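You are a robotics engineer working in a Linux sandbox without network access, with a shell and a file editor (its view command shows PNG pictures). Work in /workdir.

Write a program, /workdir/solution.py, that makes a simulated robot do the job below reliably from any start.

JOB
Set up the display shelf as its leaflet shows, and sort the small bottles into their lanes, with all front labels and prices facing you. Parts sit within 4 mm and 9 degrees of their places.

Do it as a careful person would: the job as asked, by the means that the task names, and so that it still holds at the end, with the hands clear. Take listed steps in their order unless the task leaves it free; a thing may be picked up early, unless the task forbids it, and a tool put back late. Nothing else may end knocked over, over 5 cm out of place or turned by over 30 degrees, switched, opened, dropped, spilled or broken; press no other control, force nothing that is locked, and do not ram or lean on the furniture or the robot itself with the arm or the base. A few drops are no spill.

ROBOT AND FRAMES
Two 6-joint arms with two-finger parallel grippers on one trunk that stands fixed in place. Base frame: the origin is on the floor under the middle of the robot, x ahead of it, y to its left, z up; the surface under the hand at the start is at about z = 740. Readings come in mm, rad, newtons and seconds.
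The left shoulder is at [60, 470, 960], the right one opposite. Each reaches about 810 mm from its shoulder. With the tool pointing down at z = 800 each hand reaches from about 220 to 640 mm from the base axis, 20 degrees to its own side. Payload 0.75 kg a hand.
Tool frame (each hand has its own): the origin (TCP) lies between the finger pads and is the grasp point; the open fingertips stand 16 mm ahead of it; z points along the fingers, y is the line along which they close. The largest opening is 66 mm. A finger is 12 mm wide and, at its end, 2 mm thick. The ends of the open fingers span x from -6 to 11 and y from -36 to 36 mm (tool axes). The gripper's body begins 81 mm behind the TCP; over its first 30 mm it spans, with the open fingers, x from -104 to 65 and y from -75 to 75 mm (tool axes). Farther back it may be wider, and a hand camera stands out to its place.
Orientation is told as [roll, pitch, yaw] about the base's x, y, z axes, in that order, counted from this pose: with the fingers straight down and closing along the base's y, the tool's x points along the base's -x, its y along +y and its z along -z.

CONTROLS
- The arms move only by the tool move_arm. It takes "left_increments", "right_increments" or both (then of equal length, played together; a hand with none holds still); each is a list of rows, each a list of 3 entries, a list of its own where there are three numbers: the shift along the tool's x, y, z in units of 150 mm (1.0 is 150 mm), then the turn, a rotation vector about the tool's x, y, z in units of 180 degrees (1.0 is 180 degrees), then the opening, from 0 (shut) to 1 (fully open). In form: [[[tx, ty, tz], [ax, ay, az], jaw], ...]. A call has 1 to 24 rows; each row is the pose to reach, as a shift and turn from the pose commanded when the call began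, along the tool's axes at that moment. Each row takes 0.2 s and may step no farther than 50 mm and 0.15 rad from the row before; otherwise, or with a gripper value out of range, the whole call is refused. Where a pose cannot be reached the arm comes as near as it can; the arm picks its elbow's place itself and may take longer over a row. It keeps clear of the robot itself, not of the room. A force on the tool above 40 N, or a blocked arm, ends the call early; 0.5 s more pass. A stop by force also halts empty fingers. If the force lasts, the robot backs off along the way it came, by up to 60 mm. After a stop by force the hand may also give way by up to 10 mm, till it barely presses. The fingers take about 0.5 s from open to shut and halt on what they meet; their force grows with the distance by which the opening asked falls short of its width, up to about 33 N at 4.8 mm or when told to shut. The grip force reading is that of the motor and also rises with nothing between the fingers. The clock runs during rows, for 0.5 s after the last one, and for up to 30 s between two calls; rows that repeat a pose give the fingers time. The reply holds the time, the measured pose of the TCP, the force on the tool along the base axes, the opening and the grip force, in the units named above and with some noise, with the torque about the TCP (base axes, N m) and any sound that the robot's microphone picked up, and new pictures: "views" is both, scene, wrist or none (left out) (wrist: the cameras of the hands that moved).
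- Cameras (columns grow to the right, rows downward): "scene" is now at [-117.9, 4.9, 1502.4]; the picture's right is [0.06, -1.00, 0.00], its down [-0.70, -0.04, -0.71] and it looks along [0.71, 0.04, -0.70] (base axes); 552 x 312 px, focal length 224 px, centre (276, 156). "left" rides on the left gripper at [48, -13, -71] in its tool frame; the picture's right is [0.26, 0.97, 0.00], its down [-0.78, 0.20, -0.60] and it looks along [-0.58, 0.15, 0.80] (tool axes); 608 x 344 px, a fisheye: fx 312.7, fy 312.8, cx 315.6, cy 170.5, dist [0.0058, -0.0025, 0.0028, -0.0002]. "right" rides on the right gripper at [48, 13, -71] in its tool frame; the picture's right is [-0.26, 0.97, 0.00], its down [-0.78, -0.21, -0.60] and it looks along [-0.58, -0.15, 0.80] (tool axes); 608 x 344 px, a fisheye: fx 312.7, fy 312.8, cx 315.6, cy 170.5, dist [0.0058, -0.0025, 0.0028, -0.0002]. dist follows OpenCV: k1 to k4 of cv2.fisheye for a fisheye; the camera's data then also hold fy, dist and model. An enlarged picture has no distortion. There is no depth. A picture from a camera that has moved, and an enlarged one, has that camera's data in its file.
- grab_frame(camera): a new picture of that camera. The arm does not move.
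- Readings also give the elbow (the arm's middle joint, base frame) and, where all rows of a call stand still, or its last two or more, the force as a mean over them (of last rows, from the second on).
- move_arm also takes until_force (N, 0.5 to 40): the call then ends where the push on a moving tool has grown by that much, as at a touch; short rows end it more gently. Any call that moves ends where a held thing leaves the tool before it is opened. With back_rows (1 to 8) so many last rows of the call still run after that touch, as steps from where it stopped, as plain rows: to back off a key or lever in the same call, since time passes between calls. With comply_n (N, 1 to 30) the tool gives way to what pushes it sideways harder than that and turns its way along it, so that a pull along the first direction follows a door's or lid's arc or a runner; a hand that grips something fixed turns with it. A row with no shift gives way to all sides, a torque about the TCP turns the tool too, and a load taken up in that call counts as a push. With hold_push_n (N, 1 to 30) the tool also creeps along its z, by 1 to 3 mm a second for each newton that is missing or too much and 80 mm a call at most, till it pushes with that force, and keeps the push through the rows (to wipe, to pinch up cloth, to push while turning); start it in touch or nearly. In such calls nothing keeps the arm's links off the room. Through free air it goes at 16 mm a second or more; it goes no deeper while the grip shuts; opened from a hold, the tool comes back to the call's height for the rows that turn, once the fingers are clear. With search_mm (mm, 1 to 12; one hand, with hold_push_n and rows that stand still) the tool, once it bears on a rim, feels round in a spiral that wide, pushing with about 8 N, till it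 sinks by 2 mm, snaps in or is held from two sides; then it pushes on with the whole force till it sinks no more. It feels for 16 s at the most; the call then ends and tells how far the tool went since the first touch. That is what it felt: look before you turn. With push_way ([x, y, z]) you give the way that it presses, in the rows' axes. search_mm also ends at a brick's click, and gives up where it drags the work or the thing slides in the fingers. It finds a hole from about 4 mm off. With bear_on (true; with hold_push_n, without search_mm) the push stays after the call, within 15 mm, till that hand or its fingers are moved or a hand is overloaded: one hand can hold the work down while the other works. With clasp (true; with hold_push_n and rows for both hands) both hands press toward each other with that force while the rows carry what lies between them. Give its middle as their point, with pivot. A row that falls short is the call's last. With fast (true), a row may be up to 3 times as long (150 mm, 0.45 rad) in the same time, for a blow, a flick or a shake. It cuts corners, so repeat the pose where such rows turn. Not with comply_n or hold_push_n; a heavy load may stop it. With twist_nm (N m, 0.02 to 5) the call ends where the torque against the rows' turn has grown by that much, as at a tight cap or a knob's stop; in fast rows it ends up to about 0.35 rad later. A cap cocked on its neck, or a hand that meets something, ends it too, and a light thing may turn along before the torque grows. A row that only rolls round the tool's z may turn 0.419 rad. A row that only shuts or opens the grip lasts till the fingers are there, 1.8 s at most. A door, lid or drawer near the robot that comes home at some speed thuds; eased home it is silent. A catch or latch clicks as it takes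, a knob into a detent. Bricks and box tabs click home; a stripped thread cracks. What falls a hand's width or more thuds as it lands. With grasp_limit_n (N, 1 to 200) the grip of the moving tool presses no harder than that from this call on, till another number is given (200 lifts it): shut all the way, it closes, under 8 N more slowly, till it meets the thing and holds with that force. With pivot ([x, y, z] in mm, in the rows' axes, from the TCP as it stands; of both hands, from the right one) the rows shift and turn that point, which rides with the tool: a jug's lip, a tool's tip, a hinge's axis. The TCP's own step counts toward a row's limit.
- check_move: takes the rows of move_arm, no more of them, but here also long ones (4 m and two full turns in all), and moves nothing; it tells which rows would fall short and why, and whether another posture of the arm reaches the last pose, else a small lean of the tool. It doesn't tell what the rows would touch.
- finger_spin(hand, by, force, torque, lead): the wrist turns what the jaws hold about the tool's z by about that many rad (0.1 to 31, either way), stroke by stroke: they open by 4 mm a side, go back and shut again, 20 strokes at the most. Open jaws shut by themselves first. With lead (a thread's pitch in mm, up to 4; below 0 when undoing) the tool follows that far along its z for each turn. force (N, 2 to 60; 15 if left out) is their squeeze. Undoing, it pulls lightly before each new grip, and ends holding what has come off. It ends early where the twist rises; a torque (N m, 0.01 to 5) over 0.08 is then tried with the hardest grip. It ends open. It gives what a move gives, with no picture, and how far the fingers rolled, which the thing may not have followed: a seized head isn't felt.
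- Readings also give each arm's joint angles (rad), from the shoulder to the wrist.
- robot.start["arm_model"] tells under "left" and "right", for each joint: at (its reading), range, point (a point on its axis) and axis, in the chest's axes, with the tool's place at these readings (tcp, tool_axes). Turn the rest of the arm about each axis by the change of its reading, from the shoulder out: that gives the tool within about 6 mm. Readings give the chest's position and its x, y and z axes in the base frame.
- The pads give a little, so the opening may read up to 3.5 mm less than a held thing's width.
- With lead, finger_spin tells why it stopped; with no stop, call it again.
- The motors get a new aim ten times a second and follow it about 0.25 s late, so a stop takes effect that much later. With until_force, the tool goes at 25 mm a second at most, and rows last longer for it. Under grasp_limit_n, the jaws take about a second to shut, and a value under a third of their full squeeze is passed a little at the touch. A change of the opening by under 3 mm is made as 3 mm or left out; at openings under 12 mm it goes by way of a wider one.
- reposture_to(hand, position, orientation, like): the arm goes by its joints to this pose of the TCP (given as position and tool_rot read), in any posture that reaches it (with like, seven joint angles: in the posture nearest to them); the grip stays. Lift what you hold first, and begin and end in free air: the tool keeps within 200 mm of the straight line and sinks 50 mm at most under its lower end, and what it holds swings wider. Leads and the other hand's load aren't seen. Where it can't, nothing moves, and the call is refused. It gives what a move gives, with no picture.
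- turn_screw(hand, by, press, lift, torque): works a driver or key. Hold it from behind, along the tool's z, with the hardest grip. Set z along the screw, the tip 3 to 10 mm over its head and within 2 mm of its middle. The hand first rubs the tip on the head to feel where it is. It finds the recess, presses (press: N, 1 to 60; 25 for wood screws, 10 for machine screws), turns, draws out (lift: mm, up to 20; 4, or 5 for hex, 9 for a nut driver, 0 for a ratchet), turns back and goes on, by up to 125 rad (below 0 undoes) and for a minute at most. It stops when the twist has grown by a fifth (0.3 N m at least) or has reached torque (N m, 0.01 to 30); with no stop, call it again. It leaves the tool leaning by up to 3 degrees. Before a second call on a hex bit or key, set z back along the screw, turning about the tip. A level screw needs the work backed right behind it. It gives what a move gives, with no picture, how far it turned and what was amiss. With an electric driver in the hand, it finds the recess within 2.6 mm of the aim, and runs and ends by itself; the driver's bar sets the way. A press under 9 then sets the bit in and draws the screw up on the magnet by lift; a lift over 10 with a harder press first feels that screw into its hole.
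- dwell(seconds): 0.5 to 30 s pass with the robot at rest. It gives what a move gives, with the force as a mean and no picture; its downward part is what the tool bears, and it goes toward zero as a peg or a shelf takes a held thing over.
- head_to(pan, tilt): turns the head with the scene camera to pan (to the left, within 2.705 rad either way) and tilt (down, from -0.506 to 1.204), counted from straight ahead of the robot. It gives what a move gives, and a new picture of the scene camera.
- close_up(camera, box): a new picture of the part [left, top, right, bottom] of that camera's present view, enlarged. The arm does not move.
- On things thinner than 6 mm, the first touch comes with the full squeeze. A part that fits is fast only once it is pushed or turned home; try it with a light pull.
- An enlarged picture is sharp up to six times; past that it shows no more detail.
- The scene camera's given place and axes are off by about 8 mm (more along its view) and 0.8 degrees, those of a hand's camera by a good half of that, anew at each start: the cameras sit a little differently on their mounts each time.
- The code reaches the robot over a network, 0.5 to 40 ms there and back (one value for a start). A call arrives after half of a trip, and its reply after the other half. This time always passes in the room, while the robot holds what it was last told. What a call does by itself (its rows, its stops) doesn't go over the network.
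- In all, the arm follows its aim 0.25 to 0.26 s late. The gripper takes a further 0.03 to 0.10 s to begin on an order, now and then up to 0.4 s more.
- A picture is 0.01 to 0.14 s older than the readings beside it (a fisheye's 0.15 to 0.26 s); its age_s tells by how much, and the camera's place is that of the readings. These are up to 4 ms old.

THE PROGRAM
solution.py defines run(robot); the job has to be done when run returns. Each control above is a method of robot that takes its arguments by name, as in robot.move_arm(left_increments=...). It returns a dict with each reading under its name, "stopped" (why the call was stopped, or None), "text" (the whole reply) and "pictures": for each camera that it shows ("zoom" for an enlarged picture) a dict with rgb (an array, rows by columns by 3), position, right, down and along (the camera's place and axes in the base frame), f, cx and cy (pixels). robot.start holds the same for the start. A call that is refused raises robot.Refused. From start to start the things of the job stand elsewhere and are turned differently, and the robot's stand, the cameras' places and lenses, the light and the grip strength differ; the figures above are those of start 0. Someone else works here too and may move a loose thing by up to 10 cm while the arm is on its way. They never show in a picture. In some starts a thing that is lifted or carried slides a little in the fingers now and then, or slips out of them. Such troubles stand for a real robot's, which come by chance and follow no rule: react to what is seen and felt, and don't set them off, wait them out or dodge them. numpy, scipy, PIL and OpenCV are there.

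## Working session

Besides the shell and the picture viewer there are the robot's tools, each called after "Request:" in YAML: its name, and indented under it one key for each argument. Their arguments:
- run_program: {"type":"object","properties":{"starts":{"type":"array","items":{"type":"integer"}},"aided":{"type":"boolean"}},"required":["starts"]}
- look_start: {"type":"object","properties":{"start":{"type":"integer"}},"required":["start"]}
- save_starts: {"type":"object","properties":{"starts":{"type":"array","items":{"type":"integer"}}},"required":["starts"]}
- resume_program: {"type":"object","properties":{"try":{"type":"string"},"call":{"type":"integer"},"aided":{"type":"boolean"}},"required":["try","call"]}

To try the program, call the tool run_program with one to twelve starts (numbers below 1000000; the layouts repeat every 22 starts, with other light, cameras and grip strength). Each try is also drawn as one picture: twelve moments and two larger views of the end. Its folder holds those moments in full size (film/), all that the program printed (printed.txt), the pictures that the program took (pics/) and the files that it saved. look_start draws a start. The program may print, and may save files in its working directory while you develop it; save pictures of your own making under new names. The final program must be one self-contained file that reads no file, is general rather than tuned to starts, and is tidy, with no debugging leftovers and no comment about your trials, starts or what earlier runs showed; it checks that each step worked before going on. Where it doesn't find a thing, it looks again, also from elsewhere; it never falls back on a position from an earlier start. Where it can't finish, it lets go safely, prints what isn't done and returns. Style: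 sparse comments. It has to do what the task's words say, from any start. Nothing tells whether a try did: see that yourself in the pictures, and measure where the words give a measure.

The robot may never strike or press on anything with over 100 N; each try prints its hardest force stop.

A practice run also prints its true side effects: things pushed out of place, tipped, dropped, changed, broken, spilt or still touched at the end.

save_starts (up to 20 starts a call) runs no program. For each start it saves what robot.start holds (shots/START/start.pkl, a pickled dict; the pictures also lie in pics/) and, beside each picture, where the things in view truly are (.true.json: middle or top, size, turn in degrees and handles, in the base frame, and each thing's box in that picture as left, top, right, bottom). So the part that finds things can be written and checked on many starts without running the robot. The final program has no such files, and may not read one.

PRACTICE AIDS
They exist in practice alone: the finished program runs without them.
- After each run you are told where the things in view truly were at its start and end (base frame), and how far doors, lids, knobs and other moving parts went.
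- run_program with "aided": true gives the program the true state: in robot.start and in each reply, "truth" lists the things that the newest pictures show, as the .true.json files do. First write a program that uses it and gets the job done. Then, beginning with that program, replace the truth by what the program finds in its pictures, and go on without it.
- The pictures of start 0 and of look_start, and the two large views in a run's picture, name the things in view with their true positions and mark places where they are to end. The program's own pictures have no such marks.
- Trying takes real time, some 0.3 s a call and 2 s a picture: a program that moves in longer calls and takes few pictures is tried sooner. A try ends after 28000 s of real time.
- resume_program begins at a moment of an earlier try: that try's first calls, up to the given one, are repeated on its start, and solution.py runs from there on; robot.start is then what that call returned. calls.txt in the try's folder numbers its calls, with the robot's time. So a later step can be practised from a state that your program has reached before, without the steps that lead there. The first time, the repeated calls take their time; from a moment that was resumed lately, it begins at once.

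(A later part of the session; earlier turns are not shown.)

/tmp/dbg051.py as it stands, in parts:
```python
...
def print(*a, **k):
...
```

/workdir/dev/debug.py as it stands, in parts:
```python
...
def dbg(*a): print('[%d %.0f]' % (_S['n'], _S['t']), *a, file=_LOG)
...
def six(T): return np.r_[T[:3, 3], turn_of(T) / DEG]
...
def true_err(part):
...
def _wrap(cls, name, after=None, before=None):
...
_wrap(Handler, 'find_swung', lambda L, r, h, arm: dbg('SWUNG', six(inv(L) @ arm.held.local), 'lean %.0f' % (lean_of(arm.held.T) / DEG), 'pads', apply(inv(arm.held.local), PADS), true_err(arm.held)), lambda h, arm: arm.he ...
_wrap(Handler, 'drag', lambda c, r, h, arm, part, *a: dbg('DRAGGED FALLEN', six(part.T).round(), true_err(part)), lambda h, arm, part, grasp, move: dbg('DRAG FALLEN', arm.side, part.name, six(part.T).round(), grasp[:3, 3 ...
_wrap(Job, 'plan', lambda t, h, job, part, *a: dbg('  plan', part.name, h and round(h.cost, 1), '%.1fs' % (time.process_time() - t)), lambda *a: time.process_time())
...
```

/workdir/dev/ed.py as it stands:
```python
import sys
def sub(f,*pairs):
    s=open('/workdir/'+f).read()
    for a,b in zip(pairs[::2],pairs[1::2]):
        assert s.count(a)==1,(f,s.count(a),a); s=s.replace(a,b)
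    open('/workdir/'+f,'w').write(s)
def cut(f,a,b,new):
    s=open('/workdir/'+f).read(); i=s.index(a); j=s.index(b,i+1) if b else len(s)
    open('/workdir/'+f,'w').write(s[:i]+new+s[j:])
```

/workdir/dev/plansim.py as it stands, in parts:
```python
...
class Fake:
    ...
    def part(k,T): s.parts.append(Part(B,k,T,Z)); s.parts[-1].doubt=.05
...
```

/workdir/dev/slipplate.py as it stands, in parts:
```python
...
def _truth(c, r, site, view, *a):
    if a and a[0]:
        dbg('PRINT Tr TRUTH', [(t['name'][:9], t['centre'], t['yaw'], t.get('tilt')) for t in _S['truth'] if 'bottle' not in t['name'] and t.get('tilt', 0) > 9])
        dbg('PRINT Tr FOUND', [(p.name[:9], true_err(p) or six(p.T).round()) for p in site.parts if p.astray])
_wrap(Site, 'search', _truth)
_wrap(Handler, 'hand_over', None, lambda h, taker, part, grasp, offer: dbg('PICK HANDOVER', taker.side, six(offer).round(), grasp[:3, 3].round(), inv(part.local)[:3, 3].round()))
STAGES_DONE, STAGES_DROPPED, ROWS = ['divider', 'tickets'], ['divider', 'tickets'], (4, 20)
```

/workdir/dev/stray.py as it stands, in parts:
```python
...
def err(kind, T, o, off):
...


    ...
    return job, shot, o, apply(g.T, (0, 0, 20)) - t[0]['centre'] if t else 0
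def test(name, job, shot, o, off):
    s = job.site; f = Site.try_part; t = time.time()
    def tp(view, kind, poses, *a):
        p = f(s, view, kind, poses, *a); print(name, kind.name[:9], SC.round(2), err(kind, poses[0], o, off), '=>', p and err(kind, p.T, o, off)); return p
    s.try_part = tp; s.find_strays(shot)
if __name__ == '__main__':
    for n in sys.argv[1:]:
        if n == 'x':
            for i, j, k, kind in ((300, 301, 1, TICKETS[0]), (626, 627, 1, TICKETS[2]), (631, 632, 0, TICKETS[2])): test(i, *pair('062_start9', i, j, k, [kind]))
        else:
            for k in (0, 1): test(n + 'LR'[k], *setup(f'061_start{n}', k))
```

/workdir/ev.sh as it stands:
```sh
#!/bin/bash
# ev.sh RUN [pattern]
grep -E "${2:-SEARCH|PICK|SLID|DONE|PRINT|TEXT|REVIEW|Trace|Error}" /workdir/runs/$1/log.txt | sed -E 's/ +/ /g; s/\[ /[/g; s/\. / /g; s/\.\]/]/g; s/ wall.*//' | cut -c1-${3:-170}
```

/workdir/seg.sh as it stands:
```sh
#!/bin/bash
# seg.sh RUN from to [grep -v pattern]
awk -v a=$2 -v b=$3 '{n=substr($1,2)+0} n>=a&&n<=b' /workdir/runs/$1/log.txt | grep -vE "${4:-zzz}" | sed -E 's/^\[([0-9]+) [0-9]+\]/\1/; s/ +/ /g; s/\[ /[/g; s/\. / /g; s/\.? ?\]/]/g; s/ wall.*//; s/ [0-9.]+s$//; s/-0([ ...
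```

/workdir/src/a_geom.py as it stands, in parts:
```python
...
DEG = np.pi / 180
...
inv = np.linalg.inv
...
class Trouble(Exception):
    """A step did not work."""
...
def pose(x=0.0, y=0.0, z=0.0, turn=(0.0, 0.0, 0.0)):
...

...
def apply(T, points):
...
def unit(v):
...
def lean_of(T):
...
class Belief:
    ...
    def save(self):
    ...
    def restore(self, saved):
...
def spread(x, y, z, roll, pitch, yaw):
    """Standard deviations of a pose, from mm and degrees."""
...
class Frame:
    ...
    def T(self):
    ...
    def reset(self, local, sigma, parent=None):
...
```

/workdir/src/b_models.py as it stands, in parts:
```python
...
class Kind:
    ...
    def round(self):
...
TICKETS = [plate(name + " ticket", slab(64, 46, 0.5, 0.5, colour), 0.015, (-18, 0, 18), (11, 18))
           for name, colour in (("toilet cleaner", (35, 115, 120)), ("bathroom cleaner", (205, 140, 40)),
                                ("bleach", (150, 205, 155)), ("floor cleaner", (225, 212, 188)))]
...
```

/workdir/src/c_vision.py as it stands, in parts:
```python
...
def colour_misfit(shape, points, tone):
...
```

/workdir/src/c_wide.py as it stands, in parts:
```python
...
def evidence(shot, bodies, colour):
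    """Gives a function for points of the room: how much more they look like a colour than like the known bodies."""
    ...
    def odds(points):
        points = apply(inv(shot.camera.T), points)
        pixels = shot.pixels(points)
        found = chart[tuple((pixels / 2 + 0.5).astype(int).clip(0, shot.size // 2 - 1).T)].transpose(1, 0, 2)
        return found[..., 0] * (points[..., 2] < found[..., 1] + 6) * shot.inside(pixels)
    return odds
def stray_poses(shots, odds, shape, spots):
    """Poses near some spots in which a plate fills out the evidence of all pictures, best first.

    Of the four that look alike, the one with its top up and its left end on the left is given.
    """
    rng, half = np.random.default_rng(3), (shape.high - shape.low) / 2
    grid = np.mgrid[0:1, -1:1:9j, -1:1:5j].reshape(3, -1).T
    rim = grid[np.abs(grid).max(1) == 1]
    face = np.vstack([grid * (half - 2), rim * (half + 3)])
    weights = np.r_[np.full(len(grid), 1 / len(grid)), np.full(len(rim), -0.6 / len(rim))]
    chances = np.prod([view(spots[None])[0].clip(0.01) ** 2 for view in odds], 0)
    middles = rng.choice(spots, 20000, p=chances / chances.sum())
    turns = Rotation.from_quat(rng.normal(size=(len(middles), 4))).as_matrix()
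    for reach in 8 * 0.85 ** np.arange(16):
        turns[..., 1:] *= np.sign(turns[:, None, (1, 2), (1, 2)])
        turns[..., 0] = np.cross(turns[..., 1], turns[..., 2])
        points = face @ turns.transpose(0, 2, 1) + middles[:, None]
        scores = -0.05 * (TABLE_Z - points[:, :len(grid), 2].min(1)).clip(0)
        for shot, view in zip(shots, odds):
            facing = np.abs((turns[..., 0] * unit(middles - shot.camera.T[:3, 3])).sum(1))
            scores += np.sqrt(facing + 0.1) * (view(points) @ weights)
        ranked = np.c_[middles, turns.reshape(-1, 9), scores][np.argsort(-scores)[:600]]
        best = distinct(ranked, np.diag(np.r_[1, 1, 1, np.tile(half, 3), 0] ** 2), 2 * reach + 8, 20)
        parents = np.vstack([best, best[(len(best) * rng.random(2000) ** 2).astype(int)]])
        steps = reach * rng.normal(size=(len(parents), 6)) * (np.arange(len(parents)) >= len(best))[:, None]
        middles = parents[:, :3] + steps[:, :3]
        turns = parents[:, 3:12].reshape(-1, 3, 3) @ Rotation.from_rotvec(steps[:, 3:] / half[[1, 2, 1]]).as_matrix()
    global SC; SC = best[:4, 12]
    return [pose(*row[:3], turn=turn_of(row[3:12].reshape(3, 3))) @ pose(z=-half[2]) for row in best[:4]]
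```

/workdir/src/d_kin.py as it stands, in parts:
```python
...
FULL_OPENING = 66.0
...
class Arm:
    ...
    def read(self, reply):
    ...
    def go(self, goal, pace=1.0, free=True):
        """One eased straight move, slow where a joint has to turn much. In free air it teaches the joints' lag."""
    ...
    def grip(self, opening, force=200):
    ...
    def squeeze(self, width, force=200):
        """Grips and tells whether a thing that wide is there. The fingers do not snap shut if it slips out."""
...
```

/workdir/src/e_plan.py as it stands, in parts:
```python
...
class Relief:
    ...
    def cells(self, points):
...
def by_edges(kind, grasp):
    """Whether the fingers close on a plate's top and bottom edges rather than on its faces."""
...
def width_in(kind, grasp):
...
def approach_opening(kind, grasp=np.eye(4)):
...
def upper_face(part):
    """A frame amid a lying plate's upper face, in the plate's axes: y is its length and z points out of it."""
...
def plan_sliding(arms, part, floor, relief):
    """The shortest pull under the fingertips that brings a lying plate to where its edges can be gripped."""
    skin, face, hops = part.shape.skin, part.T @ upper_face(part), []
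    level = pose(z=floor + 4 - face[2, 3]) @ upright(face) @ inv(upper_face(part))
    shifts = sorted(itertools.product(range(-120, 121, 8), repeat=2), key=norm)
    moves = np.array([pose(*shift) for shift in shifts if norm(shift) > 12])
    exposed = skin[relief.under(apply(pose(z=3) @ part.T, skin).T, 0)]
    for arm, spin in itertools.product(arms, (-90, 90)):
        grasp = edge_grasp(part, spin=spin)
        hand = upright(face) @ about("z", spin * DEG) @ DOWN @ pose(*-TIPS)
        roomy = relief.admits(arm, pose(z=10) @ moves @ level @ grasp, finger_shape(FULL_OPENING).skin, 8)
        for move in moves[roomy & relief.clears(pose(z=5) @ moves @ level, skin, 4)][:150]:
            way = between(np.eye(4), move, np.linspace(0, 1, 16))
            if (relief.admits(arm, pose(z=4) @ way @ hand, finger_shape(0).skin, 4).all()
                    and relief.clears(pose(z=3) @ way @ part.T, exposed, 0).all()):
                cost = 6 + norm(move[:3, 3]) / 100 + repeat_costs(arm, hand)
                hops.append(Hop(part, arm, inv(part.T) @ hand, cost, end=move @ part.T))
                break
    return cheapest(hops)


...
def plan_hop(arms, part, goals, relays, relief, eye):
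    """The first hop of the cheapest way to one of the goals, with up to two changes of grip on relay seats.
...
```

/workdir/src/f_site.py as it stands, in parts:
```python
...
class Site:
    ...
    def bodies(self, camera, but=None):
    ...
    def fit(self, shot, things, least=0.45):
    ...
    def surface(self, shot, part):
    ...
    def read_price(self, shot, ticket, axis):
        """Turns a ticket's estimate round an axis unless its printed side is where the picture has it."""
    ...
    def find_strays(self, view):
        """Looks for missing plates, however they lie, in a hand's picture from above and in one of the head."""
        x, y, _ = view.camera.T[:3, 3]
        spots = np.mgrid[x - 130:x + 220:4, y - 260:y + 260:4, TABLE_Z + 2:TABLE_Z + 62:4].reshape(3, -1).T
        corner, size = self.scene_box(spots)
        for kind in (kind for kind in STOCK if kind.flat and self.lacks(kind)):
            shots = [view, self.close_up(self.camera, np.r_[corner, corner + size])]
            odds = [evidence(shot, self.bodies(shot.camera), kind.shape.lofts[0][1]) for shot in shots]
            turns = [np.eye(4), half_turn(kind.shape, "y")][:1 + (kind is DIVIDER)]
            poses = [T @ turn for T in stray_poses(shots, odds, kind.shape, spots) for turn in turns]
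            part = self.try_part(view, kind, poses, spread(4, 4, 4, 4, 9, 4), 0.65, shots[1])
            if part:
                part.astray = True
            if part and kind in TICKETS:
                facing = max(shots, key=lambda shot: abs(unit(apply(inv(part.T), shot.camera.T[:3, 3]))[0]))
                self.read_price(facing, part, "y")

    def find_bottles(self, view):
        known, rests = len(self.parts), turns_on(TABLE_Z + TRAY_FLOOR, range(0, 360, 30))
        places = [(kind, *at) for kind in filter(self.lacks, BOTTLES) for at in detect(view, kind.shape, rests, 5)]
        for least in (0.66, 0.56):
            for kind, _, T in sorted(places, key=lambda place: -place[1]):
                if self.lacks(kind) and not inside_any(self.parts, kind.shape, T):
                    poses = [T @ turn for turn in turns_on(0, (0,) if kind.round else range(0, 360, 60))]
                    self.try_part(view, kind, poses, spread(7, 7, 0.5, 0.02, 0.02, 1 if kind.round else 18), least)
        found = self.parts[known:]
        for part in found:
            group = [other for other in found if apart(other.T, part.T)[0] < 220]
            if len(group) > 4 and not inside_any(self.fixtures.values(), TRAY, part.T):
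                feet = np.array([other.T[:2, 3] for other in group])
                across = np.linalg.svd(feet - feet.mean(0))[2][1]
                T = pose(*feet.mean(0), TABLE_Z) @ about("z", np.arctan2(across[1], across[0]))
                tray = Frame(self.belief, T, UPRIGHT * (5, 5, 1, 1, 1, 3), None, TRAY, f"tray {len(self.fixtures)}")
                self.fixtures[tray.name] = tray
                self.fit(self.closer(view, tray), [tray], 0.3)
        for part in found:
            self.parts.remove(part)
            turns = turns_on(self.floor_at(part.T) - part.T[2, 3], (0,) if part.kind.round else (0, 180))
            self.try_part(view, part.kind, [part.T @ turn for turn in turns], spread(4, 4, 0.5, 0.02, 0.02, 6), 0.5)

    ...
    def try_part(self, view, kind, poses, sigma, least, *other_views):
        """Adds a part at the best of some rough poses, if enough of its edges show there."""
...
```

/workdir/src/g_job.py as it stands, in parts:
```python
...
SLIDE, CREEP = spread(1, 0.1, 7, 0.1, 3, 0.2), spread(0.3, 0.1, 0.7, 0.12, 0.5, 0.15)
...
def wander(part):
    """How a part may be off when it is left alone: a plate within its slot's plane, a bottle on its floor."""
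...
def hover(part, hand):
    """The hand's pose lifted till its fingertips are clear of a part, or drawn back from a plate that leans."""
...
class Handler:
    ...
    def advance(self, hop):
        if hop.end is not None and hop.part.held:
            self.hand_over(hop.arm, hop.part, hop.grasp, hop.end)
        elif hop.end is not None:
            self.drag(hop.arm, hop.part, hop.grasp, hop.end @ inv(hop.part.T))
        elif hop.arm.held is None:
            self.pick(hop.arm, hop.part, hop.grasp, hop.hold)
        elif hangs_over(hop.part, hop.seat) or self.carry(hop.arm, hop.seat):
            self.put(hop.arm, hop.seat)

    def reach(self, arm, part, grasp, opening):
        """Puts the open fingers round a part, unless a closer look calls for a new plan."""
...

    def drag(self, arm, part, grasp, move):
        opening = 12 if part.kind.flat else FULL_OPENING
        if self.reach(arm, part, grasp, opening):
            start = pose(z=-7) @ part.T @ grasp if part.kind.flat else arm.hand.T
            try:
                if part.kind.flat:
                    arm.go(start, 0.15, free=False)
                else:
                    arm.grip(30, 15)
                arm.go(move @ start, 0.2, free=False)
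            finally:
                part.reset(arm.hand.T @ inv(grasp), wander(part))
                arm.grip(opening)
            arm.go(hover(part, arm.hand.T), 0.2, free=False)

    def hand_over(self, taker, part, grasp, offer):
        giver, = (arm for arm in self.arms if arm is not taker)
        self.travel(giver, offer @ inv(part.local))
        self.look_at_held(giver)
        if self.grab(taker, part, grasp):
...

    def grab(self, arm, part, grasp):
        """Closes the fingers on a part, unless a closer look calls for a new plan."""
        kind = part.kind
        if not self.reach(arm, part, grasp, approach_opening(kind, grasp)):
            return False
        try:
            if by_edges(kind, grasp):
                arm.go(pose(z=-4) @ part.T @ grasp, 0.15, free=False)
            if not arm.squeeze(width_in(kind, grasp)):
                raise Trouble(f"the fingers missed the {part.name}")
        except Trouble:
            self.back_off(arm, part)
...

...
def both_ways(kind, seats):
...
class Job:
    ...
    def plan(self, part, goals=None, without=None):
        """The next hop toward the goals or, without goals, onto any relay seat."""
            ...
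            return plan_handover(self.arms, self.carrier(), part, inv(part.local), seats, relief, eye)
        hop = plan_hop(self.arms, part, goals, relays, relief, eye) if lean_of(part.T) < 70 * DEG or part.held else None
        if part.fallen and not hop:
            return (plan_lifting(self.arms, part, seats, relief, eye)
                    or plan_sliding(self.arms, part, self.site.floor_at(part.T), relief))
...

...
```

```bash
cd /workdir/dev; sed -i 's/SC.round(2)/stray_poses.__globals__["SC"].round(2)/' stray.py
cat > st.sh <<'EOF'
python3 stray.py x 1 8 > /tmp/a.txt 2>&1 & python3 stray.py 13 20 > /tmp/b.txt 2>&1; wait; cat /tmp/a.txt /tmp/b.txt | sed -E 's/\. +/ /g; s/ +/ /g; s/\.\]/]/g; s/0\././g'
EOF
time bash st.sh
```

```text
300 toilet cl [.53 .51 .43] [-1 3 -1] tilt 76/76 => [-2 3 0] tilt 76/76
626 bleach ti [.6 .46 .45 .44] [-0 3 -1] tilt 4/0 => [-3 3 -0] tilt 1/0
631 bleach ti [.55 .52] [ 12 346 -8] tilt 58/0 => None
1L divider [1.75 1.67 1.66] [ 0 -2 0] tilt 53/47 => [ 0 -1 -0] tilt 41/47
1L divider [.59 .57 .57 .57] [-14 13 12] tilt 78/47 => None
1L divider [.59 .57 .57 .57] [-14 13 12] tilt 78/47 => None
1L toilet cl [.6 .5 .5 .49] [-36 311 5] tilt 82/82 => None
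1L bathroom [1.16 1.15 1.15 1.15] [-6 1 18] tilt 59/90 => None
1L bleach ti [.61 .58 .56 .54] [ 26 446 -10] tilt 80/0 => [ 30 282 -19] tilt 60/0
1R divider [.3 .29 .28 .28] [ -8 -98 19] tilt 77/47 => None
1R divider [.3 .29 .28 .28] [ -8 -98 19] tilt 77/47 => None
1R divider [.3 .29 .28 .28] [ -8 -98 19] tilt 77/47 => None
1R toilet cl [1.09 .97 .96 .92] [ 2 -2 -1] tilt 78/82 => [ 1 -2 -0] tilt 83/82
1R bathroom [2.22 2.17] [ 0 -1 1] tilt 84/90 => [ 1 -1 -2] tilt 90/90
1R bleach ti [.74 .73 .7 .68] [ 4 -3 -5] tilt 6/0 => [ 3 -3 -1] tilt 5/0
8L divider [1.87 1.8 ] [-1 1 2] tilt 82/87 => [-1 -0 1] tilt 86/87
8L divider [1.19 1.03 1 1 ] [-1 1 3] tilt 5/0 => [-1 1 1] tilt 0/0
8L toilet cl [.31 .29 .29 .27] [167 531 58] tilt 81/90 => None
8L bathroom [.34 .31 .3 .29] [283 125 -6] tilt 77/0 => [276 136 3] tilt 57/0
8L bleach ti [.44 .42 .35 .34] [292 717 7] tilt 86/116 => None
8L floor cle [.97 .94 .87 .86] [ 55 506 10] tilt 65/90 => None
8R divider [.57 .5 .38 .37] [ 71 -277 6] tilt 67/87 => [ 80 -277 4] tilt 96/87
8R divider [.57 .39 .35 .33] [ 71 -337 6] tilt 67/87 => None
8R divider [.57 .39 .35 .33] [ 71 -337 6] tilt 67/87 => None
8R toilet cl [1.88 1.83] [1 0 2] tilt 83/90 => [ 1 -1 -1] tilt 88/90
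8R bathroom [1.17 1.01 1 .98] [-0 0 2] tilt 7/0 => [ 1 -0 -1] tilt 1/0
8R bleach ti [1.76 1.59] [ 1 -0 -1] tilt 69/116 => [ 1 -0 -0] tilt 64/116
8R floor cle [1.4 1.39] [ 1 -1 -0] tilt 87/90 => [ 2 -1 -3] tilt 90/90
13L divider [.76 .74 .73 .71] [ -8 -66 -4] tilt 48/0 => None
13L divider [.76 .74 .73 .71] [ -8 -66 -4] tilt 48/0 => None
13L divider [.76 .74 .73 .71] [ -8 -66 -4] tilt 48/0 => None
13L toilet cl [.6 .57 .56 .56] [-18 233 -5] tilt 60/90 => [-19 297 -3] tilt 67/90
13L bathroom [.57 .53 .51 .51] [-15 397 11] tilt 67/85 => None
13L bleach ti [.79 .75 .72 .71] [ 93 454 10] tilt 63/90 => None
13L floor cle [.93 .91 .89 .89] [-35 578 48] tilt 74/90 => None
13R divider [.29 .28 .28 .27] [ -20 -463 -30] tilt 89/12 => None
13R divider [.29 .28 .28 .27] [ -20 -463 -30] tilt 89/12 => None
13R divider [.29 .28 .28 .27] [ -20 -463 -30] tilt 89/12 => None
13R toilet cl [1.23 1.21 1.13 1.1 ] [ 0 -1 0] tilt 87/90 => [-0 -2 -1] tilt 89/90
13R bathroom [1.71 1.68] [-1 -1 0] tilt 89/85 => [ 0 -1 -1] tilt 94/85
13R bleach ti [2.47 2.43] [-2 -1 2] tilt 86/90 => [-1 -1 1] tilt 91/90
13R floor cle [1.48 1.47 1.46] [-0 -2 1] tilt 87/90 => [-0 -2 0] tilt 90/90
20L divider [1.37 1.35 1.29 1.27] [-4 4 -9] tilt 88/49 => [-1 3 -5] tilt 67/49
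20L divider [.91 .79 .79 .77] [0 1 1] tilt 8/0 => [2 1 1] tilt 1/0
20L toilet cl [.68 .62 .62 .6 ] [-28 629 -1] tilt 80/69 => None
20L bathroom [.6 .55 .55 .53] [-30 425 15] tilt 81/90 => None
20L bleach ti [.68 .65 .62 .61] [ 11 629 -21] tilt 76/17 => None
20R divider [.45 .42 .42 .41] [ 12 -443 -29] tilt 83/0 => None
20R divider [.45 .42 .42 .41] [ 12 -443 -29] tilt 83/0 => None
20R divider [.45 .42 .42 .41] [ 12 -443 -29] tilt 83/0 => None
20R toilet cl [.81 .72 .72 .67] [-3 1 2] tilt 58/69 => [-3 3 3] tilt 70/69
20R bathroom [2.2 2.15] [-2 2 1] tilt 86/90 => [-1 2 -1] tilt 89/90
20R bleach ti [.83 .82 .77 .77] [ 8 28 33] tilt 54/17 => [10 23 27] tilt 89/17
real	0m54.684s
user	1m40.572s
sys	0m2.517s
```

```bash
cd /workdir/dev; python3 - <<'EOF'
from ed import *
sub('dev/stray.py',"""p = f(s, view, kind, poses, *a); print(name, kind.name[:9], stray_poses.__globals__["SC"].round(2), err(kind, poses[0], o, off), '=>', p and err(kind, p.T, o, off)); return p""",
"""odds = [evidence(x, s.bodies(x.camera), kind.shape.lofts[0][1]) for x in (view, a[-1])]; p = f(s, view, kind, poses, *a)
        if p:
            B = s.belief.save(); sh = [s.fit(x, [p]) or 0 for x in (view, a[-1])]; s.belief.restore(B)
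            pts = apply(p.T, np.mgrid[0:1, -.9:.9:9j, .1:.9:5j].reshape(3, -1).T * p.shape.high)
            print(name, kind.name[:9], 'in', np.round([v(pts[None]).mean() for v in odds], 2), 'fit', np.round(sh, 2), 'col', np.round([colour_misfit(p.shape, *s.surface(x, p)) for x in (view, a[-1])], 2), err(kind, p.T, o, off))
        return p""")
sub('src/f_site.py','9, 4), 0.65, shots[1]','9, 4), 0.55, shots[1]')
EOF
bash st.sh
```

```text
300 toilet cl in [-.01 .18] fit [.6 .97] col [.85 .98] [-2 3 0] tilt 76/76
626 bleach ti in [.21 .29] fit [.9 .86] col [.23 .35] [-3 3 -0] tilt 1/0
1L divider in [.83 .82] fit [.8 .83] col [.31 .29] [ 0 -1 -0] tilt 41/47
1L bleach ti in [-.01 -.06] fit [.87 .95] col [.23 .21] [ 30 282 -19] tilt 60/0
1R toilet cl in [.41 .15] fit [.93 .88] col [.78 .74] [ 1 -2 -0] tilt 83/82
1R bathroom in [.78 .89] fit [.97 .94] col [.3 .18] [ 1 -1 -2] tilt 90/90
1R bleach ti in [.54 .5 ] fit [.86 .93] col [.38 .45] [ 3 -3 -1] tilt 5/0
8L divider in [.52 .74] fit [.91 .89] col [.35 .24] [-1 -0 1] tilt 86/87
8L divider in [.48 .91] fit [.94 .96] col [.72 .29] [-1 1 1] tilt 0/0
8L bathroom in [ 0 -.12] fit [.88 .84] col [1.58 1.58] [276 136 3] tilt 57/0
8L floor cle in [ .15 -.04] fit [.52 .55] col [.19 .37] [ 53 502 14] tilt 40/90
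8R divider in [-0 -0] fit [0 .85] col [.3 .3] [ 80 -277 4] tilt 96/87
8R toilet cl in [.36 .38] fit [.93 .93] col [.71 .66] [ 1 -1 -1] tilt 88/90
8R bathroom in [.75 .8 ] fit [.92 .97] col [.56 .26] [ 1 -0 -1] tilt 1/0
8R bleach ti in [.81 .74] fit [.83 .91] col [.12 .03] [ 1 -0 -0] tilt 64/116
8R floor cle in [.53 .57] fit [.97 .9 ] col [.11 .05] [ 2 -1 -3] tilt 90/90
13L toilet cl in [-.08 -.1 ] fit [.48 .83] col [1.14 1.3 ] [-19 297 -3] tilt 67/90
13L floor cle in [.33 .02] fit [.65 .57] col [.21 .49] [-23 620 -5] tilt 64/90
13R toilet cl in [.35 .33] fit [.9 .81] col [.88 .85] [-0 -2 -1] tilt 89/90
13R bathroom in [.8 .15] fit [.97 .97] col [.32 .57] [ 0 -1 -1] tilt 94/85
13R bleach ti in [.75 .82] fit [.91 .81] col [.06 .03] [-1 -1 1] tilt 91/90
13R floor cle in [.74 .69] fit [.93 .85] col [.02 .01] [-0 -2 0] tilt 90/90
20L divider in [.72 .38] fit [.72 .86] col [.35 .57] [-1 3 -5] tilt 67/49
20L divider in [.4 .62] fit [.77 .93] col [.83 .53] [2 1 1] tilt 1/0
20R toilet cl in [ .18 -.2 ] fit [.82 .74] col [.85 1.02] [-3 3 3] tilt 70/69
20R bathroom in [.73 .73] fit [.97 .97] col [.35 .4 ] [-1 2 -1] tilt 89/90
20R bleach ti in [-.16 .38] fit [.59 .64] col [.57 .54] [10 23 27] tilt 89/17
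```

```bash
cd /workdir/dev; python3 - <<'EOF'
from ed import *
sub('dev/stray.py',"np.round([v(pts[None]).mean() for v in odds], 2)","np.round([np.percentile(v(apply(p.T, p.shape.skin)[None]), q) for q in (65, 80) for v in odds], 2)",
"'col', np.round([colour_misfit(p.shape, *s.surface(x, p)) for x in (view, a[-1])], 2), ","")
EOF
bash st.sh
```

```text
300 toilet cl in [.05 .26 .24 .37] fit [.6 .97] [-2 3 0] tilt 76/76
626 bleach ti in [.41 .25 .54 .28] fit [.9 .86] [-3 3 -0] tilt 1/0
1L divider in [.94 .9 .96 .94] fit [.8 .83] [ 0 -1 -0] tilt 41/47
1L bleach ti in [ 0 0 0 -0] fit [.87 .95] [ 30 282 -19] tilt 60/0
1R toilet cl in [.6 .36 .68 .39] fit [.93 .88] [ 1 -2 -0] tilt 83/82
1R bathroom in [.83 .93 .87 .94] fit [.97 .94] [ 1 -1 -2] tilt 90/90
1R bleach ti in [.55 .57 .59 .67] fit [.86 .93] [ 3 -3 -1] tilt 5/0
8L divider in [.7 .75 .72 .77] fit [.91 .89] [-1 -0 1] tilt 86/87
8L divider in [.47 .96 .6 .97] fit [.94 .96] [-1 1 1] tilt 0/0
8L bathroom in [ 0 0 -0 -0] fit [.88 .84] [276 136 3] tilt 57/0
8L floor cle in [.34 0 .38 .06] fit [.52 .55] [ 53 502 14] tilt 40/90
8R divider in [0 0 0 0] fit [0 .85] [ 80 -277 4] tilt 96/87
8R toilet cl in [.47 .65 .55 .7 ] fit [.93 .93] [ 1 -1 -1] tilt 88/90
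8R bathroom in [.77 .86 .86 .88] fit [.92 .97] [ 1 -0 -1] tilt 1/0
8R bleach ti in [.82 .78 .85 .78] fit [.83 .91] [ 1 -0 -0] tilt 64/116
8R floor cle in [.53 .75 .55 .78] fit [.97 .9 ] [ 2 -1 -3] tilt 90/90
13L toilet cl in [ 0 0 -0 -0] fit [.48 .83] [-19 297 -3] tilt 67/90
13L floor cle in [.48 0 .51 .19] fit [.65 .57] [-23 620 -5] tilt 64/90
13R toilet cl in [.58 .71 .67 .75] fit [.9 .81] [-0 -2 -1] tilt 89/90
13R bathroom in [.94 .26 .97 .33] fit [.97 .97] [ 0 -1 -1] tilt 94/85
13R bleach ti in [.77 .82 .78 .82] fit [.91 .81] [-1 -1 1] tilt 91/90
13R floor cle in [.72 .76 .82 .79] fit [.93 .85] [-0 -2 0] tilt 90/90
20L divider in [.92 .01 .95 .82] fit [.72 .86] [-1 3 -5] tilt 67/49
20L divider in [.43 .79 .59 .82] fit [.77 .93] [2 1 1] tilt 1/0
20R toilet cl in [ .39 -.06 .47 .01] fit [.82 .74] [-3 3 3] tilt 70/69
20R bathroom in [.84 .92 .89 .93] fit [.97 .97] [-1 2 -1] tilt 89/90
20R bleach ti in [-.03 .4 .32 .44] fit [.59 .64] [10 23 27] tilt 89/17
```

```bash
cd /workdir; ./seg.sh 062_start9 393 404 "label|TRUTH|FOUND|stand|small|bottle|fit" 170 | tail -14;  ./seg.sh 062_start9 421 436 "label|TRUTH|FOUND|stand|small|bottle|things" 150 | tail -26
```

```text
393 plan toilet ticket 7.0
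393 DRAG FALLEN right toilet ticket [441 -137 741 64 62 -75] [-18 -4 25] to [345 -113 741 64 62 -75]
394 go right [411 -167 922] err [1.2 -.8 -2.6] [-.2 .4 -.1] w 11.9 
395 go right [437 -159 802] err [.6 -.1 -1.4] [-.3 .2 .1] w 11.9 
396 go right [437 -159 787] err [0 .1 0] [.1 .1 0] w 11.9 
399 go right [434 -157 790] err [-.3 0 -3.6] [.2 .2 -.2] w 11.9 
400 go right [435 -158 765] err [-.3 .3 1.6] [.1 -.1 -.4] w 12.2 
401 go right [435 -158 758] err [.6 1.3 8.3] [.2 -.4 -.2] w 12.6 F[-10.0, -8.2, 13.5]
402 go right [339 -134 758] err [.6 -1 -.5] [.1 -.4 .2] w 11.9 F[6.7, 6.9, -4.4]
403 grip right 12 11.9 .0 shift [-1.2 -.4 .1 0 0 -.1]
404 go right [338 -134 783] err [-.9 .6 -2] [0 .3 .4] w 11.9 F[.2, .7, -5.8]
404 DRAGGED FALLEN [345 -113 736 63 60 -74] 
404 plan toilet ticket 6.2
404 DRAG FALLEN right toilet ticket [345 -113 736 63 60 -74] [-18 -3 26] to [329 -113 736 63 60 -74]
421 SEARCH 420 True 8 set() [0 1 2 3]
421 REVIEW .4/0 .5/0 .5/0 None None None None shelf [402.9 59.6 740 0 0 -.7]
421 plan toilet ticket 6.6
421 PICK FALLEN right toilet ticket [434 -134 747 73 76 -66] tool z [-.02, .12, -.99] x [1.0, .02, -.01] at [-14 16 23] room .37
422 go right [405 -169 920] err [.2 -1.2 -1.2] [.1 .1 .2] w 57.8 
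423 go right [451 -161 874] err [.4 1.1 .9] [0 -.1 -.3] w 57.8 
424 go right [451 -161 784] err [.4 .4 .5] [.1 -.1 -.1] w 57.8 
426 fit right toilet ticket .96 [6.1 2.6 1.3 2.6 -7 1.4] e [-8.1 -5.3 -.8] yaw 0 tilt 90/90
426 fit scene toilet ticket .88 [-.6 .5 .4 .1 .4 -.4] e [-7.5 -5.6 -.4] yaw 0 tilt 90/90
426 fit right toilet ticket .96 [6 2.8 1.4 2.7 -7 1.6] e [-8 -5.4 -.8] yaw 0 tilt 90/90
426 fit scene toilet ticket .88 [-.5 .4 .4 .1 .4 -.4] e [-7.4 -5.7 -.4] yaw 0 tilt 91/90
427 go right [452 -158 781] err [.4 0 -.5] [0 .2 0] w 57.8 
428 go right [452 -158 756] err [-.3 .5 .9] [0 .2 -.1] w 57.8 
429 go right [452 -158 752] err [-.1 .6 4.9] [-.2 .1 -.3] w 58.1 F[-1.9, -1.4, 14.5]
430 grip right 40.0 44.9 25.9 shift [1.8 2.2 .5 .1 .2 .5]
431 go right [454 -160 787] err [-1 -.7 -5.1] [-.4 .2 .2] w 44.9 F[3.0, 2.2, -6.1]
433 fit scene toilet ticket .87 [-.7 .8 -.4 .3 .2 -.6] e [-7.8 -5.5 .3] yaw -1 tilt 90/90
433 fit right toilet ticket .86 [1 .5 -.1 .2 0 .9] e [-7.2 -5.6 -.6] yaw 0 tilt 90/90
433 fit scene toilet ticket .87 [-1.1 .5 -.4 .4 .1 -.7] e [-8.1 -5.5 .7] yaw -1 tilt 90/90
433 fit right toilet ticket .85 [1.6 1 -.1 .3 -.1 .6] e [-7.1 -5.7 -.7] yaw -1 tilt 90/90
433 plan toilet ticket 3.1
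433 PICK HANDOVER left [371 -9 927 -94 21 65] [0 -25 31] [-15 16 23]
434 go right [453 -161 872] err [.2 -.3 -5.7] [-.6 .2 -.2] w 44.9 
435 go right [397 -80 898] err [.1 0 -1.7] [-.2 -.1 .2] w 44.9 
436 go right [340 0 930] err [-1.5 -1.4 1.7] [.2 .1 -.2] w 44.9 
436 go right [340 0 930] err [-1.5 -1.4 1.7] [.2 .1 -.2] w 44.9 
```

```bash
cd /workdir/dev; python3 - <<'EOF'
from ed import *
sub('src/c_wide.py','''    global SC; SC = best[:4, 12]
''','','''        found = chart[tuple((pixels / 2 + 0.5).astype(int).clip(0, shot.size // 2 - 1).T)].transpose(1, 0, 2)
''','''        cells = (pixels / 2 + 0.5).astype(int).clip(0, shot.size // 2 - 1)
        found = chart[cells[..., 0], cells[..., 1]]
''','view(spots[None])[0].clip','view(spots).clip')
cut('src/f_site.py','            part = self.try_part(view, kind, poses, spread(4, 4, 4, 4, 9, 4)','    def find_bottles','''            part = self.try_part(view, kind, poses, spread(4, 4, 4, 4, 9, 4), 0.7, shots[1])
            if part and np.mean([np.percentile(seen(apply(part.T, kind.shape.skin)), 65) for seen in odds]) < 0.1:
                self.parts.remove(part)
            elif part:
                part.astray = True
                if kind in TICKETS:
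                    facing = max(shots, key=lambda shot: abs(unit(apply(inv(part.T), shot.camera.T[:3, 3]))[0]))
                    self.read_price(facing, part, "y")

''')
sub('src/g_job.py','''        hop = plan_hop(self.arms, part, goals, relays, relief, eye) if lean_of(part.T) < 70 * DEG or part.held else None
        if part.fallen and not hop:
''','''        hop = plan_hop(self.arms, part, goals, relays, relief, eye) if part.held or abs(part.T[2, 0]) < 0.94 else None
        if not hop and part.fallen and abs(part.T[2, 0]) > 0.6:
''')
s=open('stray.py').read()
s=s[:s.index("def test(")]+'''
def test(name, job, shot, o, off):
    s = job.site; s.find_strays(shot); found = [p for p in s.parts if p.astray]
    for p in found: s.parts.remove(p)
    for p in found:
        s.parts.append(p); t = time.time()
        step = next(x for x in job.steps if x.kind is p.kind and not x.part); job.pending = lambda: [step]
        h = job.plan(p, both_ways(p.kind, [step.seat]))
        print(name, p.name[:9], err(p.kind, p.T, o, off), h and ('face' if h.seat else 'slide' if h.end is not None else 'edge', h.arm.side, round(float(h.cost), 1)), '%.1fs' % (time.time() - t))
        s.parts.remove(p)
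'''+s[s.index("if __name__"):]
open('stray.py','w').write(s)
EOF
bash st.sh
```

```text
300 toilet cl [-2 3 0] tilt 76/76 ('face', 'right', 17.8) .7s
626 bleach ti [-3 3 -0] tilt 1/0 ('face', 'right', 6.6) .2s
1L divider [-0 -1 0] tilt 41/47 ('face', 'left', 12.5) 1.2s
1R toilet cl [ 2 -2 -1] tilt 83/82 ('edge', 'right', 4.5) .9s
1R bathroom [ 1 -1 -2] tilt 90/90 ('slide', 'right', 6.4) .3s
1R bleach ti [ 3 -3 -1] tilt 5/0 ('face', 'right', 7.6) .3s
8L divider [-0 0 0] tilt 86/87 ('edge', 'left', 3.7) .5s
8L divider [-0 1 0] tilt 0/0 ('face', 'left', 9.0) .3s
8L floor cle [ 56 505 7] tilt 101/90 None .2s
8R toilet cl [ 2 -1 -3] tilt 91/90 ('slide', 'right', 6.2) .1s
8R bathroom [ 1 -0 -1] tilt 0/0 ('face', 'left', 6.3) .2s
8R bleach ti [ 2 -1 -1] tilt 116/116 None .1s
8R floor cle [ 2 -1 -2] tilt 90/90 ('slide', 'right', 6.3) .2s
13R toilet cl [ 0 -2 -1] tilt 91/90 ('edge', 'right', 3.9) .8s
13R bathroom [ 0 -1 -1] tilt 85/85 ('edge', 'right', 3.9) 1.0s
13R bleach ti [-1 -1 1] tilt 89/90 ('edge', 'right', 4.8) .5s
13R floor cle [-0 -2 0] tilt 90/90 ('edge', 'right', 4.7) .5s
20L divider [-1 3 -5] tilt 67/49 None 2.0s
20L divider [2 1 1] tilt 1/0 ('face', 'left', 7.7) .4s
20R toilet cl [-3 2 2] tilt 70/69 ('slide', 'right', 7.1) 1.3s
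20R bathroom [-1 2 -1] tilt 91/90 ('slide', 'right', 6.2) .3s
```

```bash
cd /workdir/dev; python3 - <<'EOF'
from ed import *
old=open('/workdir/src058/g_job.py').read()
a=old.index('    def drag('); b=old.index('    def ',a+10); print(old[a:b])
cut('src/g_job.py','    def drag(','    def hand_over','''    def drag(self, arm, part, grasp, end):
        """Pulls a lying bottle along by its body."""
        if self.reach(arm, part, grasp, FULL_OPENING):
            try:
                arm.grip(30, 15)
                arm.go(end @ grasp, 0.2, free=False)
            finally:
                part.reset(arm.hand.T @ inv(grasp), wander(part))
                arm.grip(FULL_OPENING)
            arm.go(hover(part, arm.hand.T), 0.2, free=False)

    def slide(self, arm, part, grasp, end):
        """Pulls a lying plate along under the fingertips."""
        if self.reach(arm, part, grasp, 16):
            pressing, shift = pose(z=-7) @ part.T @ grasp, ((end - part.T) @ upper_face(part))[:3, 3]
            arm.go(pressing, 0.15, free=False)
            arm.go(pose(*shift) @ pressing, 0.15, free=False)
            part.reset(end, wander(part))
            arm.go(pose(z=30) @ arm.hand.T, 0.2, free=False)

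''')
sub('src/g_job.py','''        if hop.end is not None and hop.part.held:
            self.hand_over(hop.arm, hop.part, hop.grasp, hop.end)
        elif hop.end is not None:
            self.drag(hop.arm, hop.part, hop.grasp, hop.end @ inv(hop.part.T))
''','''        if hop.end is not None:
            move = self.hand_over if hop.part.held else self.slide if hop.part.kind.flat else self.drag
            move(hop.arm, hop.part, hop.grasp, hop.end)
''','''        if not self.reach(arm, part, grasp, approach_opening(kind, grasp)):
            return False
        try:
            if by_edges(kind, grasp):
                arm.go(pose(z=-4) @ part.T @ grasp, 0.15, free=False)
            if not arm.squeeze(width_in(kind, grasp)):
                raise Trouble(f"the fingers missed the {part.name}")
''','''        if not self.reach(arm, part, grasp, approach_opening(kind, grasp)):
            return False
        try:
            if not (self.feel_for_edges(arm, part, grasp) if by_edges(kind, grasp) else arm.squeeze(kind.thickness)):
                raise Trouble(f"the fingers missed the {part.name}")
''','''    def grab(self''','''    def feel_for_edges(self, arm, part, grasp):
        """Grips a lying plate with the fingertips on its support, or higher if they meet that instead."""
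        for depth in (4, 0, -1.5):
            arm.go(part.T @ grasp @ pose(z=depth), 0.15, free=False)
            if arm.squeeze(width_in(part.kind, grasp)):
                return True
            arm.grip(approach_opening(part.kind, grasp))
        return False

    def grab(self''')
sub('src/e_plan.py','end=move @ part.T))','end=move @ level))')
sub('dev/slipplate.py',"['divider', 'tickets'], ['divider', 'tickets'], (4, 20)","['tickets'], ['tickets'], (6, 18)",
"""lambda h, taker, part, grasp, offer: dbg(""","""lambda h, taker, part, grasp, offer: dbg(""",
"STAGES_DONE, STAGES_DROPPED, ROWS =","_wrap(Handler, 'slide', lambda c, r, h, arm, part, *a: dbg('DRAGGED', six(part.T).round(), true_err(part)), lambda h, arm, part, grasp, end: dbg('DRAG SLIDE', arm.side, part.name, six(part.T).round(), 'to', six(end).round()))\nSTAGES_DONE, STAGES_DROPPED, ROWS =",
"    if a and a[0]:","    if a and a[0] and view.camera is not site.camera:")
sub('dev/debug.py',"'to', six(move @ part.T).round()","'to', six(move).round()")
EOF
cd ..; awk 'length>120' src/*.py; ./build.sh dev/debug.py dev/slipplate.py
```

```text
    def drag(self, arm, part, grasp, move):
        if self.reach(arm, part, grasp, FULL_OPENING):
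            try:
                arm.grip(30, 15)
                arm.go(move @ arm.hand.T, 0.2, free=False)
            finally:
                part.reset(arm.hand.T @ inv(grasp), wander(part))
                arm.grip(FULL_OPENING)
            arm.go(hover(part, arm.hand.T), 0.2, free=False)


2567 solution.py
```

Request:
run_program:
  starts: [1,8]
  aided: true

```text
start 1: the program ran to its end; ended at 656 s after 517 calls; force stops 0; side effects: none; picture: runs/063_start1/film.png
truly, at the start (base frame, mm): lane divider middle [266.0, 258.0, 775.0], turned -91.0 degrees; lane divider middle [300.0, 258.0, 775.0], turned -91.0 degrees; lane divider middle [334.0, 257.0, 775.0], turned -91.0 degrees; front guard middle [644.0, 61.0, 768.0], turned -94.0 degrees; toilet cleaner ticket middle [410.0, -286.0, 771.0], turned -104.0 degrees; bathroom cleaner ticket middle [386.0, -181.0, 771.0], turned -104.0 degrees; bleach ticket middle [363.0, -274.0, 771.0], turned -104.0 degrees; floor cleaner ticket middle [433.0, -192.0, 771.0], turned -104.0 degrees; small bleach bottle middle [524.0, 525.0, 837.0], turned 49.0 degrees; small toilet cleaner bottle middle [523.0, 438.0, 829.0], turned -83.0 degrees; small floor cleaner bottle middle [523.0, 349.0, 829.0], turned 81.0 degrees; small bathroom cleaner bottle middle [602.0, 524.0, 829.0], turned -105.0 degrees; small toilet cleaner bottle middle [602.0, 435.0, 829.0], turned 104.0 degrees; small bleach bottle middle [601.0, 348.0, 837.0], turned -161.0 degrees; small bathroom cleaner bottle middle [547.0, -195.0, 829.0], turned 97.0 degrees; small floor cleaner bottle middle [548.0, -283.0, 829.0], turned -99.0 degrees
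truly, at the end (base frame, mm): lane divider middle [266.0, 258.0, 775.0], turned -91.0 degrees; lane divider middle [300.0, 258.0, 775.0], turned -91.0 degrees; lane divider middle [334.0, 257.0, 775.0], turned -91.0 degrees; front guard middle [644.0, 61.0, 768.0], turned -94.0 degrees; toilet cleaner ticket middle [383.0, 183.0, 779.0], turned -90.0 degrees; bathroom cleaner ticket middle [383.0, 105.0, 779.0], turned -90.0 degrees; bleach ticket middle [383.0, 26.0, 779.0], turned 90.0 degrees; floor cleaner ticket middle [383.0, -51.0, 779.0], turned -91.0 degrees; small bleach bottle middle [524.0, 525.0, 837.0], turned 49.0 degrees; small toilet cleaner bottle middle [523.0, 438.0, 829.0], turned -83.0 degrees; small floor cleaner bottle middle [523.0, 349.0, 829.0], turned 81.0 degrees; small bathroom cleaner bottle middle [602.0, 524.0, 829.0], turned -105.0 degrees; small toilet cleaner bottle middle [602.0, 435.0, 829.0], turned 104.0 degrees; small bleach bottle middle [601.0, 348.0, 837.0], turned -161.0 degrees; small bathroom cleaner bottle middle [547.0, -195.0, 829.0], turned 97.0 degrees; small floor cleaner bottle middle [548.0, -283.0, 829.0], turned -99.0 degrees
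The display is set up.

start 8: the program ran to its end; ended at 735 s after 546 calls; force stops 0; side effects: none; picture: runs/063_start8/film.png
truly, at the start (base frame, mm): lane divider middle [393.0, 337.0, 775.0], turned -87.0 degrees; lane divider middle [427.0, 339.0, 775.0], turned -87.0 degrees; lane divider middle [461.0, 342.0, 775.0], turned -87.0 degrees; front guard middle [633.0, 15.0, 768.0], turned -92.0 degrees; toilet cleaner ticket middle [315.0, -300.0, 771.0], turned -87.0 degrees; bathroom cleaner ticket middle [262.0, -207.0, 771.0], turned -87.0 degrees; bleach ticket middle [267.0, -303.0, 771.0], turned -87.0 degrees; floor cleaner ticket middle [310.0, -204.0, 771.0], turned -87.0 degrees; small bleach bottle middle [544.0, 442.0, 837.0], turned 48.0 degrees; small toilet cleaner bottle middle [541.0, 355.0, 829.0], turned -84.0 degrees; small floor cleaner bottle middle [538.0, 266.0, 829.0], turned 80.0 degrees; small bathroom cleaner bottle middle [621.0, 440.0, 829.0], turned -106.0 degrees; small toilet cleaner bottle middle [619.0, 351.0, 829.0], turned 103.0 degrees; small bleach bottle middle [616.0, 264.0, 837.0], turned -162.0 degrees; small bathroom cleaner bottle middle [539.0, -236.0, 829.0], turned 101.0 degrees; small floor cleaner bottle middle [546.0, -324.0, 829.0], turned -95.0 degrees
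truly, at the end (base frame, mm): lane divider middle [393.0, 337.0, 775.0], turned -87.0 degrees; lane divider middle [427.0, 339.0, 775.0], turned -87.0 degrees; lane divider middle [461.0, 342.0, 775.0], turned -87.0 degrees; front guard middle [633.0, 15.0, 768.0], turned -92.0 degrees; toilet cleaner ticket middle [383.0, 133.0, 779.0], turned -90.0 degrees; bathroom cleaner ticket middle [383.0, 54.0, 779.0], turned -90.0 degrees; bleach ticket middle [383.0, -23.0, 779.0], turned -90.0 degrees; floor cleaner ticket middle [383.0, -102.0, 779.0], turned -90.0 degrees; small bleach bottle middle [544.0, 442.0, 837.0], turned 48.0 degrees; small toilet cleaner bottle middle [541.0, 355.0, 829.0], turned -84.0 degrees; small floor cleaner bottle middle [538.0, 266.0, 829.0], turned 80.0 degrees; small bathroom cleaner bottle middle [621.0, 440.0, 829.0], turned -106.0 degrees; small toilet cleaner bottle middle [619.0, 351.0, 829.0], turned 103.0 degrees; small bleach bottle middle [616.0, 264.0, 837.0], turned -162.0 degrees; small bathroom cleaner bottle middle [539.0, -236.0, 829.0], turned 101.0 degrees; small floor cleaner bottle middle [546.0, -324.0, 829.0], turned -95.0 degrees
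The display is set up.
```

```bash
cd /workdir; rm -rf runs/063*/pics; cat > rv.sh <<'EOF'
#!/bin/bash
for r in "$@"; do echo == $r; ./ev.sh $r "PICK|DRAG|PRINT|TEXT|Trace|Error" 170 | sed -E 's/tool z.*//; s/PRINT //; s/^\[([0-9]+) [0-9]+\]/\1/; s/ cleaner//; s/ ticket//; s/Tr //; s/\.0//g; s/est-true/e/; s/; the commanded.*//' | grep -v "FOUND \[\]" | uniq -f1 | head -${N:-60}; done
EOF
chmod +x rv.sh; ./rv.sh 063_start1 063_start8
```

```text
== 063_start1
64 PICK right toilet [415 -282 748 -0 -0 -13] 
78 DROP toilet [410 -218 823 -0 -1 -11]
78 Trouble: dropped.
96 TRUTH [('toilet cl', [406, -286, 771], -104, 12)]
96 FOUND [('toilet cl', 'e [4.4 4.6 -1.5] yaw 0 tilt 6/12')]
96 PICK right toilet [413 -282 747 -0 -6 -14] 
165 RESULT ok toilet
165 PICK right bathroom [391 -177 748 -0 -0 -14] 
183 DROP bathroom [387 -135 812 0 -0 -12]
183 Trouble: dropped.
201 TRUTH [('bathroom ', [389, -173, 778], -104, 13)]
201 FOUND [('bathroom ', 'e [3.7 3.9 -0.5] yaw 1 tilt 14/13')]
201 PICK right bathroom [393 -164 755 14 1 -13] 
234 RESULT ok bathroom
234 PICK right bleach [368 -271 748 -0 -0 -13] 
245 DROP bleach [383 -69 815 0 -1 -4]
245 Trouble: dropped.
263 TRUTH [('bleach ti', [402, -161, 761], 169, 91)]
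263 FOUND [('bleach ti', 'e [4 3.4 -0.3] yaw -161 tilt 90/91')]
263 Trouble: no bleach can be brought at lane 3.
277 TRUTH [('bleach ti', [402, -161, 761], 169, 91)]
277 FOUND [('bleach ti', 'e [4.2 3.5 0.2] yaw -160 tilt 89/91')]
277 Trouble: no bleach can be brought at lane 3.
291 TRUTH [('bleach ti', [402, -161, 761], 169, 91)]
291 FOUND [('bleach ti', 'e [4.4 3.4 -0.2] yaw -160 tilt 90/91')]
291 Trouble: no bleach can be brought at lane 3.
305 TRUTH [('bleach ti', [402, -161, 761], 169, 91)]
305 FOUND [('bleach ti', 'e [4.5 3.4 -0.1] yaw -160 tilt 90/91')]
305 Trouble: no bleach can be brought at lane 3.
319 TRUTH [('bleach ti', [402, -161, 761], 169, 91)]
319 FOUND [('bleach ti', 'e [4.5 3.7 0 ] yaw -160 tilt 89/91')]
319 Trouble: no bleach can be brought at lane 3.
333 TRUTH [('bleach ti', [402, -161, 761], 169, 91)]
333 FOUND [('bleach ti', 'e [4.3 3.6 0.3] yaw -160 tilt 89/91')]
333 Trouble: no bleach can be brought at lane 3.
347 TRUTH [('bleach ti', [402, -161, 761], 169, 91)]
347 FOUND [('bleach ti', 'e [6 3.2 -0 ] yaw -170 tilt 90/91')]
347 PICK right floor [438 -189 748 -0 -0 -14] 
375 PICK FALLEN right bleach [404 -180 761 -55 80 69] 
389 PICK HANDOVER left [331 -7 906 -19 52 17] [0 25 32] [-14 -1 23]
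426 RESULT ok bleach
426 PICK right floor [415 -281 748 0 0 -14] 
441 DROP floor [388 -70 827 0 0 -1]
441 Trouble: dropped.
460 TRUTH [('bleach ti', [383, 26, 779], 90, 180), ('floor cle', [431, -134, 753], -88, 90)]
460 FOUND [('floor cle', 'e [5.5 3.4 -0.7] yaw -20 tilt 90/90')]
460 PICK FALLEN right floor [414 -132 752 -19 88 -14] 
471 PICK HANDOVER left [324 16 899 -20 51 12] [0 25 32] [-15 -27 23]
508 RESULT ok floor
517 The display is set up.
== 063_start8
63 PICK right toilet [316 -299 748 0 -0 3] 
77 DROP toilet [322 -262 827 0 -0 3]
77 Trouble: dropped.
95 TRUTH [('toilet cl', [310, -302, 777], -89, 17)]
117 FOUND [('toilet cl', 'e [-1.8 3.1 6.5] yaw -18 tilt 165/17')]
117 Trouble: no toilet can be brought at lane 1.
131 TRUTH [('toilet cl', [310, -302, 777], -89, 17)]
131 FOUND [('toilet cl', 'e [1.1 0.7 -6 ] yaw 1 tilt 5/17')]
131 PICK right toilet [312 -303 748 -4 -3 2] 
168 RESULT ok toilet
168 PICK right bathroom [263 -205 748 0 -0 3] 
183 DROP bathroom [339 -42 821 -1 -0 1]
183 Trouble: dropped.
202 TRUTH []
202 FOUND [('bathroom ', 'e [1.5 1.5 0.2] yaw 0 tilt 1/0')]
202 PICK left bathroom [313 -111 740 -0 -1 -1] 
237 RESULT ok bathroom
237 PICK right bleach [268 -301 748 0 -0 3] 
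253 DROP bleach [308 -205 815 0 0 3]
253 Trouble: dropped.
273 TRUTH []
295 FOUND [('bleach ti', 'e [-2.4 1 -1 ] yaw -1 tilt 8/1')]
295 PICK right bleach [272 -268 747 -1 8 2] 
323 RESULT ok bleach
323 PICK right floor [311 -203 748 0 -0 3] 
334 DROP floor [384 -101 830 -0 0 0]
334 Trouble: dropped.
352 TRUTH []
374 FOUND [('floor cle', array([287., -190., 744., 6., -91., -2]))]
374 Trouble: no floor can be brought at lane 4.
389 TRUTH []
411 Trouble: the floor has fallen and is not to be found.
425 TRUTH []
447 Trouble: the floor has fallen and is not to be found.
461 TRUTH []
483 Trouble: the floor has fallen and is not to be found.
497 TRUTH []
497 FOUND [('floor cle', array([274., -204., 746., -65., -72., -69]))]
497 Trouble: no floor can be brought at lane 4.
512 TRUTH []
512 FOUND [('floor cle', 'e [1 1.6 1 ] yaw 0 tilt 1/0')]
512 PICK right floor [368 -140 741 -1 -1 0] 
539 RESULT ok floor
546 The display is set up.
```

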